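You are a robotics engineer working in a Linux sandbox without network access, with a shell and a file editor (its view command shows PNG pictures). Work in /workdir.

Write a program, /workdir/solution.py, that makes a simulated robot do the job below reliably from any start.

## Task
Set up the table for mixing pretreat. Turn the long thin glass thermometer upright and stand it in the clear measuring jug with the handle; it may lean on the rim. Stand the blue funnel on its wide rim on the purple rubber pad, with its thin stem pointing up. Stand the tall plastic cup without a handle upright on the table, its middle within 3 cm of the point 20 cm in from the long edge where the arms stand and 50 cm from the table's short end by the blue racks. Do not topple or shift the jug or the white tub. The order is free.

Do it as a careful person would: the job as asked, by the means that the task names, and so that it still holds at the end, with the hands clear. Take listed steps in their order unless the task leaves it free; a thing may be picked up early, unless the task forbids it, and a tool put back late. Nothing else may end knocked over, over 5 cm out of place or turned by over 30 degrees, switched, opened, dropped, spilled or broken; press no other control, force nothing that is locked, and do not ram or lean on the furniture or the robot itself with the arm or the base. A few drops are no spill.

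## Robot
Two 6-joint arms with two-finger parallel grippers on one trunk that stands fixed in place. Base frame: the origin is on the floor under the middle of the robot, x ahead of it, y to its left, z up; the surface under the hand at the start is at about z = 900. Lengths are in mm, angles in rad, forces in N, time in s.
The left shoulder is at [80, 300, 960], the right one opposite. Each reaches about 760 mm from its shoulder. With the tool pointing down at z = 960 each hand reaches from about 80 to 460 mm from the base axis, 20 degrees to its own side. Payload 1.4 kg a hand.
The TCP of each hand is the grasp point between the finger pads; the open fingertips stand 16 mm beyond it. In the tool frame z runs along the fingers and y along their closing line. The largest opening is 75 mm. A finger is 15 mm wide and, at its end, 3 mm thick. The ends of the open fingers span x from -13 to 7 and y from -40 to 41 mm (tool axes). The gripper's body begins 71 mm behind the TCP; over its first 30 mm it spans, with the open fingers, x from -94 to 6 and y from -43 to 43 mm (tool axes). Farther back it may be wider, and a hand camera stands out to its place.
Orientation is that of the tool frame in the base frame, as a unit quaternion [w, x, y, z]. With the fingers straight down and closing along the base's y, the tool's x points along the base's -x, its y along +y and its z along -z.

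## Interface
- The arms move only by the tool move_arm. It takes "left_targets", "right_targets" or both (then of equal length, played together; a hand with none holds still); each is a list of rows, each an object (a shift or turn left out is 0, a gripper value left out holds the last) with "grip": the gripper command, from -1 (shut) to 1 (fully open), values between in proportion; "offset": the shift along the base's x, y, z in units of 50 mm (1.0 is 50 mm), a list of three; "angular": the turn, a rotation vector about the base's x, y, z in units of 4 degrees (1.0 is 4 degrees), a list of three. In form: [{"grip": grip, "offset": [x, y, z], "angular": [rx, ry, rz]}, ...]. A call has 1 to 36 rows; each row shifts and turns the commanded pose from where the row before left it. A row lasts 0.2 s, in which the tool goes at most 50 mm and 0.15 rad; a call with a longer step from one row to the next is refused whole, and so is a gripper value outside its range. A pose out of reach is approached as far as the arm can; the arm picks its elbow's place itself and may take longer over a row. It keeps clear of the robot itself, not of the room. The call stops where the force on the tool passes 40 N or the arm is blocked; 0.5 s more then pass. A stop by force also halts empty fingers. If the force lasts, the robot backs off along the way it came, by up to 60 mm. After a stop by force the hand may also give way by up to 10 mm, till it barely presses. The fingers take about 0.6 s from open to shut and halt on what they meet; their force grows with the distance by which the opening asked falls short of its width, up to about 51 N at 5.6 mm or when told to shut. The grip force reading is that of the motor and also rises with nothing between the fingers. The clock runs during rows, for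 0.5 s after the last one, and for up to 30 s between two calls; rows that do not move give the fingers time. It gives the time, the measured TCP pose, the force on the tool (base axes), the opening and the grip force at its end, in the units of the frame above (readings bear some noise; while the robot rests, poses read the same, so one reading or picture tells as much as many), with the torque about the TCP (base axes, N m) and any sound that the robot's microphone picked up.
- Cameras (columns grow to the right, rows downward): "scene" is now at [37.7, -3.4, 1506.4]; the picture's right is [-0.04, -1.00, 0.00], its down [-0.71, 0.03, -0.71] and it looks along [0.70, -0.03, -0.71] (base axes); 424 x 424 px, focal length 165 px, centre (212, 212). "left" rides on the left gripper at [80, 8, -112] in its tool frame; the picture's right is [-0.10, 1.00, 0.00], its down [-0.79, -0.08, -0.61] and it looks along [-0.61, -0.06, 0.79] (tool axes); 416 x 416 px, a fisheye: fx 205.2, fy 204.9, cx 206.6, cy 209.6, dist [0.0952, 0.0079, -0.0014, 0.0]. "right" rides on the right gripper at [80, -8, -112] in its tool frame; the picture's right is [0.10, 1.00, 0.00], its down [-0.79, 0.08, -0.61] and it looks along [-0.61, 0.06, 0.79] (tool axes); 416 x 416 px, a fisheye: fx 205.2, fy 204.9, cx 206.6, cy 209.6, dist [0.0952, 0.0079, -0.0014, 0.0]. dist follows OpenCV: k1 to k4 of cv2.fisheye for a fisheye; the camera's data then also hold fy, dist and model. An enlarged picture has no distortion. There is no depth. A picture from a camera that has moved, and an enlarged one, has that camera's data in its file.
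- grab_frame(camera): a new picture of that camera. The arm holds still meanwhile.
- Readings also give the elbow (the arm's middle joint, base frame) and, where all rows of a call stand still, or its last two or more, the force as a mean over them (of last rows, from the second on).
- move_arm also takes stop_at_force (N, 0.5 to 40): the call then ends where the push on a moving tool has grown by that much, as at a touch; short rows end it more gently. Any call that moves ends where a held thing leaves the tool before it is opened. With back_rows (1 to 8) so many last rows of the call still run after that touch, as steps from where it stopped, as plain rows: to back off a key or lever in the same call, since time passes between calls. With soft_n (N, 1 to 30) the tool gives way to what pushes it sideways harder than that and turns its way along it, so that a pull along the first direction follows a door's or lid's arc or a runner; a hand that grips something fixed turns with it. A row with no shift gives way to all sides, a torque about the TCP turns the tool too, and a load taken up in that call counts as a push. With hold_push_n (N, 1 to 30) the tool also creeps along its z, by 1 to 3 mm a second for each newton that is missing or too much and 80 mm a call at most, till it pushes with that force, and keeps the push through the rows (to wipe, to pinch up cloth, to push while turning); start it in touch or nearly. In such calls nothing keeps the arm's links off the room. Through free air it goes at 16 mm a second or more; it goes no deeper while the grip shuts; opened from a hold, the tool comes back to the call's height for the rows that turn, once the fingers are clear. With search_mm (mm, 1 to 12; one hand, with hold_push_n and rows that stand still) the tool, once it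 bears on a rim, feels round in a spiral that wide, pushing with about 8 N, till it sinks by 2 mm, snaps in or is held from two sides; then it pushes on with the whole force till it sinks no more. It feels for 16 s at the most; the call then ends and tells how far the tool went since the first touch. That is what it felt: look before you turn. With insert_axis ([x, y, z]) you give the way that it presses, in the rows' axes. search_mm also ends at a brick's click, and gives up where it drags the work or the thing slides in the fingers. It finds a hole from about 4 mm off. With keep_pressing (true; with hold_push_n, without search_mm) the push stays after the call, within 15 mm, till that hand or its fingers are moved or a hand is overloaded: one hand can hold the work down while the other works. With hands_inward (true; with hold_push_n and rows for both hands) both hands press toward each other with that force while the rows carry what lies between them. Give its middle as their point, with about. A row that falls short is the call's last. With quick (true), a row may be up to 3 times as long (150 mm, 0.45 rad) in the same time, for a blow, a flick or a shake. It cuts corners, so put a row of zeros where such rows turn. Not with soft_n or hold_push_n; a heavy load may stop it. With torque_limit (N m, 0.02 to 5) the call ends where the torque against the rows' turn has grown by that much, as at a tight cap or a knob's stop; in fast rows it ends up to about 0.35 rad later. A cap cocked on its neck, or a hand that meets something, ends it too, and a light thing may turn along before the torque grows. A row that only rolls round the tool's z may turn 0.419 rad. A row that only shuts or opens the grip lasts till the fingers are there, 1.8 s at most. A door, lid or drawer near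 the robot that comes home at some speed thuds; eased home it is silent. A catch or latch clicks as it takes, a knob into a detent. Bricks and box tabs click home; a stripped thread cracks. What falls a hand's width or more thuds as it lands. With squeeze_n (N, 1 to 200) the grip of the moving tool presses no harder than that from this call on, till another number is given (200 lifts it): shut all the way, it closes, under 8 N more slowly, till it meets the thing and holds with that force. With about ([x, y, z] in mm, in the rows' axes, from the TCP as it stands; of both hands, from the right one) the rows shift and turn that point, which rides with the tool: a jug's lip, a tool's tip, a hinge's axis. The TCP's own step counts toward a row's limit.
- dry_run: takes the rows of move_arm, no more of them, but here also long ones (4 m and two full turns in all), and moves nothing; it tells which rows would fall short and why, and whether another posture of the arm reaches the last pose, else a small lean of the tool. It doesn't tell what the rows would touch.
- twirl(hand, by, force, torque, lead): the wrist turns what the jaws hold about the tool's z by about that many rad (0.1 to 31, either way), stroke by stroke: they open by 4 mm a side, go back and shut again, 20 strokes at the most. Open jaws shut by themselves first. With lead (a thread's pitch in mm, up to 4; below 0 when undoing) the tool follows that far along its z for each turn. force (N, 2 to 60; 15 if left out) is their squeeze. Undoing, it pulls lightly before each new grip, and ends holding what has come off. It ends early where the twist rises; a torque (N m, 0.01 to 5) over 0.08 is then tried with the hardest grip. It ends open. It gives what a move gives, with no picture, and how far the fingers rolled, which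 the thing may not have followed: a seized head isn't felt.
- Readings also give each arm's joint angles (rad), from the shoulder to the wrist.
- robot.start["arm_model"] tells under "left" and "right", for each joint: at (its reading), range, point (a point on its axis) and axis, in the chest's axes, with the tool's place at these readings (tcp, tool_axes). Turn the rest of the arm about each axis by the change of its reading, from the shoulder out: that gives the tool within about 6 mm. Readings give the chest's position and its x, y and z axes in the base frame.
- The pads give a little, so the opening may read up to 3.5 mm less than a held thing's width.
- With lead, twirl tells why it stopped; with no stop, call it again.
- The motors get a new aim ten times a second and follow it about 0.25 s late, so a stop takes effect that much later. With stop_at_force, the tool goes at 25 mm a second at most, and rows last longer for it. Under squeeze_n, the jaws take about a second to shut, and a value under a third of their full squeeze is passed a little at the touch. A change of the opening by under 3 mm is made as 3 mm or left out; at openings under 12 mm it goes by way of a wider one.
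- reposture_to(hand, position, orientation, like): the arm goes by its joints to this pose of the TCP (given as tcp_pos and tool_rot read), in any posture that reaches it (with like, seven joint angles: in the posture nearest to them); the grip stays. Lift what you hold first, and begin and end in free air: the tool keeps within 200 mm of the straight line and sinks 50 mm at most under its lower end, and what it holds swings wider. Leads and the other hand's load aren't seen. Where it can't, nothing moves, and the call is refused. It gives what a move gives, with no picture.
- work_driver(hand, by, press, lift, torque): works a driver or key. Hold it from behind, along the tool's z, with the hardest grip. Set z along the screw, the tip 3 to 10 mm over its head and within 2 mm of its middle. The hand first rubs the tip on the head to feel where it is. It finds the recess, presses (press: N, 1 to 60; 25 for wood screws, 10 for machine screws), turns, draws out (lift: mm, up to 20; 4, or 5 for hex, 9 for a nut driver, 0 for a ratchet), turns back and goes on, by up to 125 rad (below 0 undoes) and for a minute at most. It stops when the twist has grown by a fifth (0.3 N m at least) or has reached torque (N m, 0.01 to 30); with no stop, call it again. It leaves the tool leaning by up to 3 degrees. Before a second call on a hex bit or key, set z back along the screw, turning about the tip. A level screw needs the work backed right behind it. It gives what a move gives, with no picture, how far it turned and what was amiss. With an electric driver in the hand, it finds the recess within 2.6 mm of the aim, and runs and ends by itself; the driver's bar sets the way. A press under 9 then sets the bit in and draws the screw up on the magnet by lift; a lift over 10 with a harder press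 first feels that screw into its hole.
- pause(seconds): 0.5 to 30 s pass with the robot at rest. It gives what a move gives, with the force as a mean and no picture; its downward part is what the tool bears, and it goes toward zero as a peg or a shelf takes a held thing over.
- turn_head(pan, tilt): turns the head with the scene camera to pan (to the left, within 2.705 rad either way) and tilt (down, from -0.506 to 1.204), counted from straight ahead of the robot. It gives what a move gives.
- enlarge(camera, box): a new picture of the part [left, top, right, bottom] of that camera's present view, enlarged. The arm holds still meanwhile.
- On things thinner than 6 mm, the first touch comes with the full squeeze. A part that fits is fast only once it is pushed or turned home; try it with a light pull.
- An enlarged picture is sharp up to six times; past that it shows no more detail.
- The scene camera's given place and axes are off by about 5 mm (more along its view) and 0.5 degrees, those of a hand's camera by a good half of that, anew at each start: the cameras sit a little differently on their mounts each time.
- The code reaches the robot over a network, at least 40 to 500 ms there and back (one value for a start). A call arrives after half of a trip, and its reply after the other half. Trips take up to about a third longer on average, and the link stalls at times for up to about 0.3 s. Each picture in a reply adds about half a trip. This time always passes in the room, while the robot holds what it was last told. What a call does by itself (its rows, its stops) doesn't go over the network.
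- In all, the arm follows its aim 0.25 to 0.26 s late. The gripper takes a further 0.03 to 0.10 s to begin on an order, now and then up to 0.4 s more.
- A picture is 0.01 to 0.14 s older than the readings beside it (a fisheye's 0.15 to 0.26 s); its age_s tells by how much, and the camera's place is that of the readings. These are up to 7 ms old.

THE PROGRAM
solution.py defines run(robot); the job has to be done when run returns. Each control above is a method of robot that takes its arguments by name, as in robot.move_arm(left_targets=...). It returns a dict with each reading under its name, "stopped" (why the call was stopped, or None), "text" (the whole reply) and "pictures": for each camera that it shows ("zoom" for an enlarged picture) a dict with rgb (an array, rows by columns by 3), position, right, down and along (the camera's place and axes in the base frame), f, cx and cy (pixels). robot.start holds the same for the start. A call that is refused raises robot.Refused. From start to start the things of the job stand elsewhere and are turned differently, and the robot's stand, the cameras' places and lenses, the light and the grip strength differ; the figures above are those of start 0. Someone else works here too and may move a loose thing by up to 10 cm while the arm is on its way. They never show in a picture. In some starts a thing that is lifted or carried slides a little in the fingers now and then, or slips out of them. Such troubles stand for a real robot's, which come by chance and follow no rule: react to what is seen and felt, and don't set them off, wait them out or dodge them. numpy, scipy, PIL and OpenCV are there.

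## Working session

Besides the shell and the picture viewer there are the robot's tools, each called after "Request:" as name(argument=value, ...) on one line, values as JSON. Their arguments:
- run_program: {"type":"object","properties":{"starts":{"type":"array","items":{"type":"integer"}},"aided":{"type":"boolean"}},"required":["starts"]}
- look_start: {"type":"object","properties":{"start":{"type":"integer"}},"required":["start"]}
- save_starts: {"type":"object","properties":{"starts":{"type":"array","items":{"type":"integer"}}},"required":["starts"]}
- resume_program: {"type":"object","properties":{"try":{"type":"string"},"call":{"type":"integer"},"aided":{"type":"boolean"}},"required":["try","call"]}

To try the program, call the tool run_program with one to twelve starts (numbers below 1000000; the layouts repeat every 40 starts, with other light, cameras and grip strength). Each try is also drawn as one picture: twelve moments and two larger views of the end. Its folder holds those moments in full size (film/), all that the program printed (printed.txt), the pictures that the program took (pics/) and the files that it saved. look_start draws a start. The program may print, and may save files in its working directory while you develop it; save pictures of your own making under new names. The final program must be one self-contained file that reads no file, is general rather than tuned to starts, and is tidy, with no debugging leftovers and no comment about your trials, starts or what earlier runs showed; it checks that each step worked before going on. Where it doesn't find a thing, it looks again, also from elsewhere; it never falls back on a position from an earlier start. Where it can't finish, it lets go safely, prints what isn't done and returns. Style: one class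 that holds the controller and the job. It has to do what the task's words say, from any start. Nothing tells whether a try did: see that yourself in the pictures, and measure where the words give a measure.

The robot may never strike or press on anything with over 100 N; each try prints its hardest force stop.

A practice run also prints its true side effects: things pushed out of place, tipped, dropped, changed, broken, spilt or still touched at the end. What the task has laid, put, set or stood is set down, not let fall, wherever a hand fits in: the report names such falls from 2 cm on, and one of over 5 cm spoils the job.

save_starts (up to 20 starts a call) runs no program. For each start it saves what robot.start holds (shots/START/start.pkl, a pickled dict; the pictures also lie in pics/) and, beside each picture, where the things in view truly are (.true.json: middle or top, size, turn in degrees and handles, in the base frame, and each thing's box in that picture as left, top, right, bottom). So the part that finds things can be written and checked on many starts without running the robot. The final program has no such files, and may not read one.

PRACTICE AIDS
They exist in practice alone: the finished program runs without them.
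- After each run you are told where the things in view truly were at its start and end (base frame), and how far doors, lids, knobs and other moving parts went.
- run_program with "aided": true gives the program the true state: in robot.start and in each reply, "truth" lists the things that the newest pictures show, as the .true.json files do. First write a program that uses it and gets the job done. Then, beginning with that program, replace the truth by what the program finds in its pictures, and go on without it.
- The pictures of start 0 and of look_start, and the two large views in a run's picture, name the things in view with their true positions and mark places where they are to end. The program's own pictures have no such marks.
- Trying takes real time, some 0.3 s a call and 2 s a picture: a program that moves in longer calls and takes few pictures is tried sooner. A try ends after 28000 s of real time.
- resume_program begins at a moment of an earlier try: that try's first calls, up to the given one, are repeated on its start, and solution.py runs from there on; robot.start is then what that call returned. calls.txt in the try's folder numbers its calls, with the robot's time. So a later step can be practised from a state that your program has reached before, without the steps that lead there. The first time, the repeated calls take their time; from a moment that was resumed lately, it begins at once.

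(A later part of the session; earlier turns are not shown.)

Request:
run_program(starts=[13,14,15,16,17,18,19,20,21,24,25,26], aided=true)

```text
start 13: the program ran to its end; ended at 223 s after 123 calls; force stops 0; side effects: none; picture: runs/026_start13/film.png
truly, at the start (base frame, mm): lab thermometer middle [532.0, -48.0, 905.0], turned -99.0 degrees; measuring jug middle [392.0, -288.0, 972.0], turned -65.0 degrees; funnel middle [670.0, 63.0, 962.0], turned 118.0 degrees; rubber pad middle [469.0, 284.0, 906.0], turned -12.0 degrees; plastic cup middle [718.0, 253.0, 970.0], turned -66.0 degrees; white table far end top [680.0, -20.0, 900.0], turned 0.0 degrees; white ink tub middle [860.0, 177.0, 954.0], turned -11.0 degrees; sleeve hoop middle [427.0, -604.0, 989.0], turned -16.0 degrees; sleeve hoop middle [443.0, -610.0, 974.0], turned 0.0 degrees; bar clamp middle [322.0, -804.0, 791.0], turned 0.0 degrees; sleeve platen middle [473.0, -809.0, 941.0], turned 0.0 degrees; clamp jaw middle [259.0, -804.0, 774.0], slid to 0.5 (shut 0.0, open -105.0)
truly, at the end (base frame, mm): lab thermometer middle [349.0, -284.0, 1028.0], turned -171.0 degrees; measuring jug middle [392.0, -288.0, 972.0], turned -65.0 degrees; funnel middle [461.0, 288.0, 974.0], turned 133.0 degrees; rubber pad middle [469.0, 284.0, 906.0], turned -12.0 degrees; plastic cup middle [496.0, -5.0, 970.0], turned -98.0 degrees; white ink tub middle [860.0, 177.0, 954.0], turned -11.0 degrees; sleeve hoop middle [427.0, -604.0, 989.0], turned -16.0 degrees; bar clamp middle [322.0, -804.0, 791.0], turned 0.0 degrees; sleeve hoop middle [443.0, -610.0, 974.0], turned 0.0 degrees
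truly, parts that move: clamp jaw slides from 0 (shut) to -105 (open) mm: 0.5 at the start, 0.5 to 0.5 on the way, 0.5 at the end
Moving the rod: the right hand does not see the rod where it was
The table is set.

start 14: the program ran to its end; ended at 183 s after 111 calls; force stops 0; side effects: none; picture: runs/026_start14/film.png
truly, at the start (base frame, mm): lab thermometer middle [345.0, -148.0, 905.0], turned -109.0 degrees; measuring jug middle [491.0, -447.0, 972.0], turned 162.0 degrees; funnel middle [729.0, -138.0, 962.0], turned -30.0 degrees; rubber pad middle [476.0, 43.0, 906.0], turned 86.0 degrees; plastic cup middle [684.0, 185.0, 970.0], turned -180.0 degrees; white table far end top [680.0, -120.0, 900.0], turned 0.0 degrees; white ink tub middle [838.0, 19.0, 954.0], turned -173.0 degrees; sleeve hoop middle [427.0, -704.0, 989.0], turned -16.0 degrees; sleeve hoop middle [443.0, -710.0, 974.0], turned 0.0 degrees
truly, at the end (base frame, mm): lab thermometer middle [475.0, -428.0, 1028.0], turned 150.0 degrees; measuring jug middle [491.0, -448.0, 972.0], turned 162.0 degrees; funnel middle [483.0, 48.0, 974.0], turned -5.0 degrees; rubber pad middle [476.0, 43.0, 906.0], turned 86.0 degrees; plastic cup middle [499.0, -105.0, 970.0], turned 137.0 degrees; white ink tub middle [838.0, 19.0, 954.0], turned -173.0 degrees; sleeve hoop middle [427.0, -704.0, 989.0], turned -16.0 degrees; sleeve hoop middle [443.0, -710.0, 974.0], turned 0.0 degrees
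The table is set.

start 15: the program ran to its end; ended at 486 s after 251 calls; force stops 0; side effects: none; picture: runs/026_start15/film.png
truly, at the start (base frame, mm): lab thermometer middle [469.0, 17.0, 905.0], turned -121.0 degrees; measuring jug middle [655.0, -335.0, 972.0], turned 70.0 degrees; funnel middle [788.0, -82.0, 962.0], turned 58.0 degrees; rubber pad middle [579.0, 265.0, 906.0], turned 39.0 degrees; plastic cup middle [746.0, 116.0, 970.0], turned 175.0 degrees; white table far end top [680.0, -120.0, 900.0], turned 0.0 degrees; white ink tub middle [1025.0, -9.0, 954.0], turned 68.0 degrees; sleeve hoop middle [427.0, -704.0, 989.0], turned -16.0 degrees; sleeve hoop middle [443.0, -710.0, 974.0], turned 0.0 degrees; bar clamp middle [322.0, -904.0, 791.0], turned 0.0 degrees
truly, at the end (base frame, mm): lab thermometer middle [612.0, -350.0, 1028.0], turned -176.0 degrees; measuring jug middle [655.0, -335.0, 972.0], turned 70.0 degrees; funnel middle [577.0, 271.0, 974.0], turned 84.0 degrees; rubber pad middle [579.0, 265.0, 906.0], turned 39.0 degrees; plastic cup middle [504.0, -104.0, 970.0], turned 55.0 degrees; white table far end top [680.0, -120.0, 900.0], turned 0.0 degrees; white ink tub middle [1025.0, -9.0, 954.0], turned 68.0 degrees; sleeve hoop middle [427.0, -704.0, 989.0], turned -16.0 degrees; sleeve hoop middle [443.0, -710.0, 974.0], turned 0.0 degrees
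truly, parts that move: second cuff lock turns from 0 (shut) to 100 (open) degrees: -1 at the start, -1 to -1 on the way, -1 at the end
Moving the funnel: the right arm stopped: stopped in row 1 (right hand): the held thing left the tool; the commanded pose is now the measured one
Moving the rod: the right arm stopped: stopped in row 6 (right hand): the held thing left the tool; the commanded pose is now the measured one
Moving the cup: the cup is not in the hand
The table is set.

start 16: the program ran to its end; ended at 493 s after 243 calls; force stops 0; side effects: none; picture: runs/026_start16/film.png
truly, at the start (base frame, mm): lab thermometer middle [464.0, -49.0, 905.0], turned -117.0 degrees; measuring jug middle [450.0, -296.0, 972.0], turned -180.0 degrees; funnel middle [653.0, 25.0, 962.0], turned -43.0 degrees; rubber pad middle [605.0, 318.0, 906.0], turned -25.0 degrees; plastic cup middle [797.0, 249.0, 970.0], turned 58.0 degrees; white table far end top [730.0, 30.0, 900.0], turned 0.0 degrees; white ink tub middle [869.0, 26.0, 954.0], turned 74.0 degrees; sleeve hoop middle [477.0, -554.0, 989.0], turned -16.0 degrees; sleeve hoop middle [493.0, -560.0, 974.0], turned 0.0 degrees; bar clamp middle [372.0, -754.0, 791.0], turned 0.0 degrees; clamp jaw middle [309.0, -754.0, 774.0], slid to 0.5 (shut 0.0, open -105.0); clamp trigger middle [237.0, -754.0, 691.0], turned to -0.0 degrees (shut 0.0, open 24.0); sleeve platen middle [523.0, -759.0, 941.0], turned 0.0 degrees
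truly, at the end (base frame, mm): lab thermometer middle [426.0, -296.0, 1028.0], turned -177.0 degrees; measuring jug middle [450.0, -296.0, 972.0], turned -180.0 degrees; funnel middle [614.0, 305.0, 974.0], turned -18.0 degrees; rubber pad middle [605.0, 318.0, 906.0], turned -25.0 degrees; plastic cup middle [553.0, 46.0, 970.0], turned 75.0 degrees; white table far end top [730.0, 30.0, 900.0], turned 0.0 degrees; white ink tub middle [869.0, 26.0, 954.0], turned 74.0 degrees; bar clamp middle [372.0, -754.0, 791.0], turned 0.0 degrees; sleeve hoop middle [477.0, -554.0, 989.0], turned -16.0 degrees
truly, parts that move: clamp jaw slides from 0 (shut) to -105 (open) mm: 0.5 at the start, 0.5 to 0.5 on the way, 0.5 at the end; clamp trigger turns from 0 (shut) to 24 (open) degrees: -0 at the start, -0 to -0 on the way, -0 at the end
Moving the rod: the right arm stopped: stopped in row 5 (right hand): the held thing left the tool; the commanded pose is now the measured one
The table is set.

start 17: the program ran to its end; ended at 257 s after 123 calls; force stops 0; side effects: none; picture: runs/026_start17/film.png
truly, at the start (base frame, mm): lab thermometer middle [507.0, -211.0, 905.0], turned 78.0 degrees; measuring jug middle [693.0, -313.0, 972.0], turned 112.0 degrees; funnel middle [710.0, -85.0, 962.0], turned 41.0 degrees; rubber pad middle [640.0, 201.0, 906.0], turned -94.0 degrees; plastic cup middle [797.0, 100.0, 970.0], turned 0.0 degrees; white table far end top [730.0, -170.0, 900.0], turned 0.0 degrees; white ink tub middle [1040.0, -100.0, 954.0], turned -23.0 degrees
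truly, at the end (base frame, mm): lab thermometer middle [661.0, -327.0, 1028.0], turned -179.0 degrees; measuring jug middle [693.0, -313.0, 972.0], turned 113.0 degrees; funnel middle [642.0, 206.0, 974.0], turned 78.0 degrees; rubber pad middle [640.0, 201.0, 906.0], turned -94.0 degrees; plastic cup middle [849.0, 75.0, 970.0], turned 1.0 degrees; white table far end top [730.0, -170.0, 900.0], turned 0.0 degrees; white ink tub middle [1040.0, -100.0, 954.0], turned -23.0 degrees
Drawing the cup nearer: the left hand does not see the cup where it was
Moving the funnel: the left arm stopped: stopped in row 7 (left hand): the held thing left the tool; the commanded pose is now the measured one
Not done: the cup does not stand on its spot

start 18: the program ran to its end; ended at 226 s after 137 calls; force stops 0; side effects: none; picture: runs/026_start18/film.png
truly, at the start (base frame, mm): lab thermometer middle [420.0, -6.0, 905.0], turned 32.0 degrees; measuring jug middle [437.0, -333.0, 972.0], turned 174.0 degrees; funnel middle [667.0, -29.0, 962.0], turned 85.0 degrees; rubber pad middle [436.0, 292.0, 906.0], turned 65.0 degrees; plastic cup middle [628.0, 327.0, 970.0], turned 3.0 degrees; white ink tub middle [729.0, 126.0, 954.0], turned 112.0 degrees; sleeve hoop middle [427.0, -604.0, 989.0], turned -16.0 degrees; sleeve hoop middle [443.0, -610.0, 974.0], turned 0.0 degrees; bar clamp middle [322.0, -804.0, 791.0], turned 0.0 degrees; sleeve platen middle [473.0, -809.0, 941.0], turned 0.0 degrees; clamp jaw middle [259.0, -804.0, 774.0], slid to 0.5 (shut 0.0, open -105.0)
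truly, at the end (base frame, mm): lab thermometer middle [415.0, -347.0, 1028.0], turned -170.0 degrees; measuring jug middle [437.0, -333.0, 972.0], turned 174.0 degrees; funnel middle [426.0, 295.0, 974.0], turned 120.0 degrees; rubber pad middle [436.0, 292.0, 906.0], turned 65.0 degrees; plastic cup middle [497.0, -2.0, 970.0], turned -25.0 degrees; white table far end top [680.0, -20.0, 900.0], turned 0.0 degrees; white ink tub middle [729.0, 126.0, 954.0], turned 112.0 degrees; sleeve hoop middle [427.0, -604.0, 989.0], turned -16.0 degrees; bar clamp middle [322.0, -804.0, 791.0], turned 0.0 degrees; sleeve hoop middle [443.0, -610.0, 974.0], turned 0.0 degrees
truly, parts that move: clamp jaw slides from 0 (shut) to -105 (open) mm: 0.5 at the start, 0.5 to 0.5 on the way, 0.5 at the end; second cuff lock turns from 0 (shut) to 100 (open) degrees: -1 at the start, -1 to -1 on the way, -1 at the end
The table is set.

start 19: the program ran to its end; ended at 253 s after 144 calls; force stops 0; side effects: none; picture: runs/026_start19/film.png
truly, at the start (base frame, mm): lab thermometer middle [474.0, -21.0, 905.0], turned 128.0 degrees; measuring jug middle [509.0, -260.0, 972.0], turned -157.0 degrees; funnel middle [705.0, -36.0, 962.0], turned 38.0 degrees; rubber pad middle [527.0, 326.0, 906.0], turned -84.0 degrees; plastic cup middle [780.0, 225.0, 970.0], turned 175.0 degrees; white table far end top [780.0, -20.0, 900.0], turned 0.0 degrees; white ink tub middle [937.0, 76.0, 954.0], turned 176.0 degrees; sleeve hoop middle [527.0, -604.0, 989.0], turned -16.0 degrees
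truly, at the end (base frame, mm): lab thermometer middle [481.0, -285.0, 1052.0], turned -145.0 degrees; measuring jug middle [509.0, -260.0, 972.0], turned -157.0 degrees; funnel middle [527.0, 335.0, 974.0], turned 74.0 degrees; rubber pad middle [527.0, 326.0, 906.0], turned -84.0 degrees; plastic cup middle [599.0, -7.0, 970.0], turned 78.0 degrees; white ink tub middle [937.0, 76.0, 954.0], turned 176.0 degrees
The table is set.

start 20: the program ran to its end; ended at 199 s after 117 calls; force stops 0; side effects: none; picture: runs/026_start20/film.png
truly, at the start (base frame, mm): lab thermometer middle [470.0, -44.0, 905.0], turned 115.0 degrees; measuring jug middle [505.0, -457.0, 972.0], turned -134.0 degrees; funnel middle [647.0, -135.0, 962.0], turned -86.0 degrees; rubber pad middle [430.0, 204.0, 906.0], turned -112.0 degrees; plastic cup middle [714.0, 119.0, 970.0], turned -5.0 degrees; white table far end top [730.0, -170.0, 900.0], turned 0.0 degrees; white ink tub middle [886.0, 42.0, 954.0], turned 163.0 degrees
truly, at the end (base frame, mm): lab thermometer middle [482.0, -427.0, 1028.0], turned 156.0 degrees; measuring jug middle [505.0, -457.0, 972.0], turned -134.0 degrees; funnel middle [436.0, 197.0, 974.0], turned -49.0 degrees; rubber pad middle [430.0, 204.0, 906.0], turned -112.0 degrees; plastic cup middle [548.0, -155.0, 970.0], turned -23.0 degrees; white table far end top [730.0, -170.0, 900.0], turned 0.0 degrees; white ink tub middle [886.0, 42.0, 954.0], turned 163.0 degrees
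The table is set.

start 21: the program ran to its end; ended at 237 s after 144 calls; force stops 0; side effects: none; picture: runs/026_start21/film.png
truly, at the start (base frame, mm): lab thermometer middle [442.0, -6.0, 905.0], turned 20.0 degrees; measuring jug middle [460.0, -264.0, 972.0], turned -32.0 degrees; funnel middle [605.0, 178.0, 962.0], turned 132.0 degrees; rubber pad middle [428.0, 306.0, 906.0], turned 85.0 degrees; plastic cup middle [689.0, 353.0, 970.0], turned 137.0 degrees; white table far end top [680.0, -70.0, 900.0], turned 0.0 degrees; white ink tub middle [776.0, 71.0, 954.0], turned -90.0 degrees; sleeve hoop middle [427.0, -654.0, 989.0], turned -16.0 degrees; sleeve hoop middle [443.0, -660.0, 974.0], turned 0.0 degrees; bar clamp middle [322.0, -854.0, 791.0], turned 0.0 degrees
truly, at the end (base frame, mm): lab thermometer middle [419.0, -227.0, 1027.0], turned 126.0 degrees; measuring jug middle [460.0, -264.0, 972.0], turned -31.0 degrees; funnel middle [422.0, 302.0, 974.0], turned 147.0 degrees; rubber pad middle [428.0, 306.0, 906.0], turned 85.0 degrees; plastic cup middle [520.0, -49.0, 970.0], turned 103.0 degrees; white ink tub middle [776.0, 71.0, 954.0], turned -90.0 degrees; sleeve hoop middle [427.0, -654.0, 989.0], turned -16.0 degrees; sleeve hoop middle [443.0, -660.0, 974.0], turned 0.0 degrees; bar clamp middle [322.0, -854.0, 791.0], turned 0.0 degrees
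The table is set.

start 24: the program ran to its end; ended at 383 s after 198 calls; force stops 0; side effects: none; picture: runs/026_start24/film.png
truly, at the start (base frame, mm): lab thermometer middle [463.0, 9.0, 905.0], turned 77.0 degrees; measuring jug middle [662.0, -335.0, 972.0], turned -20.0 degrees; funnel middle [645.0, -52.0, 962.0], turned 96.0 degrees; rubber pad middle [619.0, 329.0, 906.0], turned -60.0 degrees; plastic cup middle [797.0, 325.0, 970.0], turned -170.0 degrees; white table far end top [780.0, -20.0, 900.0], turned 0.0 degrees; white ink tub middle [874.0, -20.0, 954.0], turned -131.0 degrees; sleeve hoop middle [527.0, -604.0, 989.0], turned -16.0 degrees; sleeve hoop middle [543.0, -610.0, 974.0], turned 0.0 degrees
truly, at the end (base frame, mm): lab thermometer middle [607.0, -323.0, 1027.0], turned -178.0 degrees; measuring jug middle [662.0, -335.0, 972.0], turned -20.0 degrees; funnel middle [611.0, 326.0, 974.0], turned 127.0 degrees; rubber pad middle [619.0, 329.0, 906.0], turned -60.0 degrees; plastic cup middle [608.0, -6.0, 970.0], turned -168.0 degrees; white ink tub middle [874.0, -20.0, 954.0], turned -131.0 degrees
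truly, parts that move: second cuff lock turns from 0 (shut) to 100 (open) degrees: -1 at the start, -1 to -1 on the way, -1 at the end
Drawing the cup nearer: the left hand does not see the cup where it was
The table is set.

start 25: the program ran to its end; ended at 294 s after 151 calls; force stops 0; side effects: none; picture: runs/026_start25/film.png
truly, at the start (base frame, mm): lab thermometer middle [440.0, 57.0, 905.0], turned -119.0 degrees; measuring jug middle [614.0, -260.0, 972.0], turned 88.0 degrees; funnel middle [751.0, -17.0, 962.0], turned 68.0 degrees; rubber pad middle [562.0, 292.0, 906.0], turned -126.0 degrees; plastic cup middle [766.0, 395.0, 970.0], turned -133.0 degrees; white table far end top [680.0, -20.0, 900.0], turned 0.0 degrees; white ink tub middle [936.0, 2.0, 954.0], turned 94.0 degrees; sleeve hoop middle [427.0, -604.0, 989.0], turned -16.0 degrees; sleeve hoop middle [443.0, -610.0, 974.0], turned 0.0 degrees; bar clamp middle [322.0, -804.0, 791.0], turned 0.0 degrees; sleeve platen middle [473.0, -809.0, 941.0], turned 0.0 degrees
truly, at the end (base frame, mm): lab thermometer middle [574.0, -273.0, 1028.0], turned -179.0 degrees; measuring jug middle [614.0, -260.0, 972.0], turned 88.0 degrees; funnel middle [562.0, 301.0, 974.0], turned 94.0 degrees; rubber pad middle [562.0, 292.0, 906.0], turned -126.0 degrees; plastic cup middle [501.0, -11.0, 970.0], turned -129.0 degrees; white table far end top [680.0, -20.0, 900.0], turned 0.0 degrees; white ink tub middle [936.0, 2.0, 954.0], turned 94.0 degrees; sleeve hoop middle [427.0, -604.0, 989.0], turned -16.0 degrees; bar clamp middle [322.0, -804.0, 791.0], turned 0.0 degrees; sleeve hoop middle [443.0, -610.0, 974.0], turned 0.0 degrees
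truly, parts that move: second cuff lock turns from 0 (shut) to 100 (open) degrees: -1 at the start, -1 to -1 on the way, -1 at the end
The table is set.

start 26: the program ran to its end; ended at 541 s after 272 calls; force stops 0; side effects: none; picture: runs/026_start26/film.png
truly, at the start (base frame, mm): lab thermometer middle [478.0, 28.0, 905.0], turned 107.0 degrees; measuring jug middle [492.0, -340.0, 972.0], turned -122.0 degrees; funnel middle [683.0, -75.0, 962.0], turned -106.0 degrees; rubber pad middle [627.0, 180.0, 906.0], turned 128.0 degrees; plastic cup middle [831.0, 288.0, 970.0], turned -80.0 degrees; white table far end top [780.0, -120.0, 900.0], turned 0.0 degrees; white ink tub middle [932.0, -11.0, 954.0], turned -90.0 degrees
truly, at the end (base frame, mm): lab thermometer middle [462.0, -363.0, 1049.0], turned -150.0 degrees; measuring jug middle [492.0, -340.0, 972.0], turned -122.0 degrees; funnel middle [626.0, 165.0, 974.0], turned -86.0 degrees; rubber pad middle [627.0, 180.0, 906.0], turned 128.0 degrees; plastic cup middle [599.0, -106.0, 970.0], turned -163.0 degrees; white table far end top [780.0, -120.0, 900.0], turned 0.0 degrees; white ink tub middle [932.0, -11.0, 954.0], turned -90.0 degrees
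The table is set.
```

```bash
cd /workdir && ls runs | tail -15 && wc -l src/*.py && python3 dev/sm.py runs/026_* | head -300
```

```text
023_start22
024_start62
025_start22
026_start13
026_start14
026_start15
026_start16
026_start17
026_start18
026_start19
026_start20
026_start21
026_start24
026_start25
026_start26
   87 src/a_head.py
  169 src/b_optics.py
  216 src/c_find.py
  187 src/d_kin.py
  241 src/e_plan.py
  118 src/f_move.py
  255 src/g_look.py
  290 src/h_job.py
 1563 total
026_start13 gl(0.4 -0.4 -0.4 0.9 0.8 0.9|97 97 89) gr(-0.1 1.2 -1.2 1.9 -0.7 0.2|96 72 73) 
  funnel l t22: s92/4 s86/0 w16.0 h+2,t0/0 h+1,t1/1 T-0/3 
  rod r t50: s69/4 s1/0 !the right hand does not see the rod where it was 
  cup l t26: s76/4 s70/1 w6.1 h+13,t4/1 h+6,t5/1 T5/2 
  rod r t75: s59/4 s58/0 T2/2 s56/0 w10.3 r2(1,-1,3) r2(-2,-1,4) T-7/5
026_start14 gl(0.6 -1.6 1.1 0.6 0. -0.2|98 98 87) gr(0.2 -1.9 1.8 -1.7 0.4 -1.7|95 76 95) 
  funnel r t22: s88/12 s85/2 w15.6 h+2,t1/0 h+2,t0/1 T-0/2 
  cup l t32: s79/13 s79/1 w4.4 h+4,t2/2 h+7,t4/3 T4/2 
  rod r t77: s59/1 s63/0 T-2/3 s64/0 w10.0 r2(4,5,-1) r2(4,6,-1) r2(5,4,-3) T-11/5
026_start15 gl(-0.7 -0.7 1.2 -0. -0.8 2.6|98 98 87) gr(0. -3.1 3.2 -1.7 -0.8 -1.|98 88 79) 
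  SW cup l1 D712: s72/4 s73/2 
  SW funnel r-1 D753: s94/10 s90/3 
  funnel r t-0: s75/18 s63/0 !the held thing left the tool; the commanded pose is now the  
  SW funnel r-1 D755: s95/9 s91/4 
  funnel r t-0: s65/17 s67/0 w13.7 h+7,t1/1 h+10,t1/2 T6/3 
  rod r t75: s55/3 s67/1 T6/2 s52/0 w9.7 !the held thing left the tool; the commanded pose is now the  
  rod r t75: s58/2 s67/0 T4/2 s53/0 w9.7 T-3/3 
  cup l t22: s73/4 s80/1 w0.0 hNO+25,t1/0 !the cup is not in the hand 
  cup l t22: s76/3 s65/1 s77/3 w5.4 h+0,t3/3 h+4,t2/1 T1/2 
  rod r t90: s62/3 s58/0 T0/2 s58/1 w9.8 r2(-7,2,1) r2(-6,2,2) T-4/3
026_start16 gl(-0.4 0.2 0.2 -2.4 -1.8 -2.4|92 96 94) gr(0.2 -0.1 0. -2.9 1.8 -2.4|97 85 85) 
  SW cup l1 D748: s59/2 s57/2 
  SW cup l-1 D736: s60/3 s51/1 
  SW cup l-1 D718: s57/2 s56/1 
  funnel l t32: s92/2 s90/0 w15.5 h+1,t0/1 h+2,t0/1 T0/2 
  rod r t50: s74/3 s70/1 s72/1 T-4/3 s64/1 w9.6 T-2/3 
  cup l t22: s66/3 s61/1 w5.5 h+5,t2/2 h+5,t2/2 T3/2 
  rod r t77: s70/1 s61/0 T-2/3 s59/0 w10.0 !the held thing left the tool; the commanded pose is now the  
  rod l t49: s68/1 s77/0 T-3/3 s80/0 w9.6 T-2/3 
  rod r t77: s61/1 s62/0 T-2/3 s58/0 w10.0 r2(14,-1,-5) r2(15,-1,-5) r2(14,-1,-5) T-14/5
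026_start17 gl(-0.4 2.3 -2.7 1.6 -1.6 1.5|95 96 94) gr(0.2 2.5 -2.7 2.9 1.6 -2.5|92 91 78) 
  SW cup l1 D765: s62/4 s16/2 !the left hand does not see the cup where it was 
  funnel l t-0: s89/4 s84/1 w15.2 h+6,t1/0 !the held thing left the tool; the commanded pose is now the  
  funnel l t14: s86/3 s81/1 w16.0 h+1,t2/1 h+2,t1/0 T1/2 
  rod r t73: s69/1 s71/0 T-1/3 s68/0 w9.6 r2(2,3,0) r2(3,2,-1) r2(1,1,-1) T-8/4 !the cup does not stand on its spot
026_start18 gl(0.1 1. -1.4 1. 0.1 2.8|91 97 84) gr(0.2 -2.1 2.3 -2.3 1.6 2.2|91 79 80) 
  funnel l t22: s90/4 s86/1 w15.1 h+2,t0/1 h+4,t1/0 T3/2 
  rod r t75: s61/3 s64/1 T2/2 s58/0 w9.7 T-1/3 
  cup l t40: s79/4 s74/1 w3.8 h+1,t2/1 h+9,t9/9 T-0/2 
  rod r t82: s57/2 s58/1 s60/0 T7/2 s64/2 w10.0 r2(3,-5,-4) r2(3,-5,-4) r2(2,-4,-4) T-12/5
026_start19 gl(0.6 -2.3 1.9 -2.6 1.1 -0.7|97 99 89) gr(0. 0.7 -1. -0.6 0.2 -0.7|98 74 97) 
  SW cup l1 D726: s74/9 s73/3 
  SW cup l1 D710: s69/10 s67/2 
  funnel l t14: s88/11 s84/5 w15.5 h+0,t1/0 h-6,t1/1 T-6/3 
  cup l t22: s77/13 s72/1 w4.7 h+4,t3/1 h-1,t1/1 T0/3 
  rod r t82: s68/0 s73/0 T3/2 s58/2 w9.9 r2(8,2,-4) r2(9,2,-5) T-11/4
026_start20 gl(0.3 -3.2 3.7 -2.6 -0. -0.3|97 98 97) gr(0.4 -1.7 1.7 -0.4 1.4 1.1|92 71 93) 
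  funnel r t32: s90/6 s85/2 w14.8 h+3,t1/1 h+5,t1/1 T6/2 
  rod r t82: s68/1 s65/1 T8/2 s61/3 w10.1 r2(1,2,-0) r2(0,4,0) r2(0,2,0) T-6/4 
  cup l t26: s79/15 s75/1 REV s75/3 s74/0 w3.6 h+2,t2/1 h+5,t1/3 T2/2
026_start21 gl(-0.4 3.4 -3.4 3. 0.7 -0.2|96 79 81) gr(-0.3 2.8 -2.9 1.6 -0.6 1.7|97 83 73) 
  funnel l t32: s88/2 s85/1 w16.1 h+2,t2/1 h+12,t1/1 T9/2 
  rod l t62: s54/2 s56/4 s58/0 T-7/4 s58/1 w9.7 T0/3 
  cup l t32: s71/5 s62/4 s61/1 w4.3 h+2,t1/1 h+10,t4/4 T5/2 
  rod l t75: s43/4 s44/0 T-6/3 s59/3 w9.8 r2(-3,-2,2) r2(-4,-1,2) r2(-2,-2,4) T-1/2
026_start24 gl(-0.5 3.5 -3. 3.9 0.3 0.2|97 96 92) gr(-0. 2.2 -2.2 2.8 0. -0.5|98 81 95) 
  SW cup l1 D737: s21/4 !the left hand does not see the cup where it was 
  SW cup l-1 D724: s58/5 s56/3 
  funnel l t22: s91/6 s88/1 w15.5 h+1,t1/0 h+4,t1/1 T2/2 
  cup l t22: s62/5 s70/0 w1.9 h+23,t2/3 h+28,t1/4 T21/1 
  cup r t32: s83/3 s79/1 w4.0 h+5,t2/2 h+8,t2/3 T4/2 
  rod r t73: s62/5 s60/0 T-0/2 s58/1 w9.8 T-2/3 
  rod r t90: s55/1 s53/0 T-4/3 s53/0 w9.8 r2(-0,-1,-2) r2(-0,-0,-0) T-6/3
026_start25 gl(0.2 -2.1 2. 0.7 -0.2 -2.9|98 88 78) gr(0.1 -4.1 4.3 -2.3 -0.4 -1.|94 84 96) 
  SW cup l-1 D704: s68/11 s60/1 
  funnel l t4: s89/12 s82/1 w15.4 h+3,t1/0 h-2,t1/0 T-2/3 
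  rod r t75: s58/3 s60/0 T10/2 s53/1 w9.9 T-2/3 
  cup l t26: s70/11 s66/1 w3.5 h+4,t2/2 h+0,t3/1 T0/2 
  rod r t90: s62/1 s57/0 T-1/2 s58/0 w9.9 r2(-8,2,0) r2(-8,2,-1) T-7/4
026_start26 gl(0.1 -1.7 1.7 -1.1 -2.3 -2.2|97 98 96) gr(0.5 1.7 -1.7 3.4 2.3 -3.1|97 85 95) 
  SW cup l-1 D768: s75/13 s54/1 
  SW cup l1 D766: s65/12 s65/1 
  SW cup l-1 D761: s73/13 s55/0 
  SW cup l1 D756: s65/12 s65/1 
  SW cup l-1 D749: s75/13 s56/2 
  SW cup l1 D739: s64/12 s65/1 
  SW cup l-1 D725: s70/13 s59/1 
  SW cup l1 D703: s70/12 s60/1 
  funnel l t14: s90/9 s84/1 w16.0 h+3,t1/0 h-1,t1/1 T-2/3 
  rod l t62: s66/2 s73/0 T2/2 s74/0 w9.8 T2/2 
  rod r t77: s74/1 s68/0 T0/2 s63/0 w10.1 r2(3,-2,0) r2(2,-1,0) r2(-1,-0,-0) T-6/3 
  cup l t26: s77/8 s75/4 s77/1 w5.6 h+3,t2/2 h-0,t2/1 T-1/2
```

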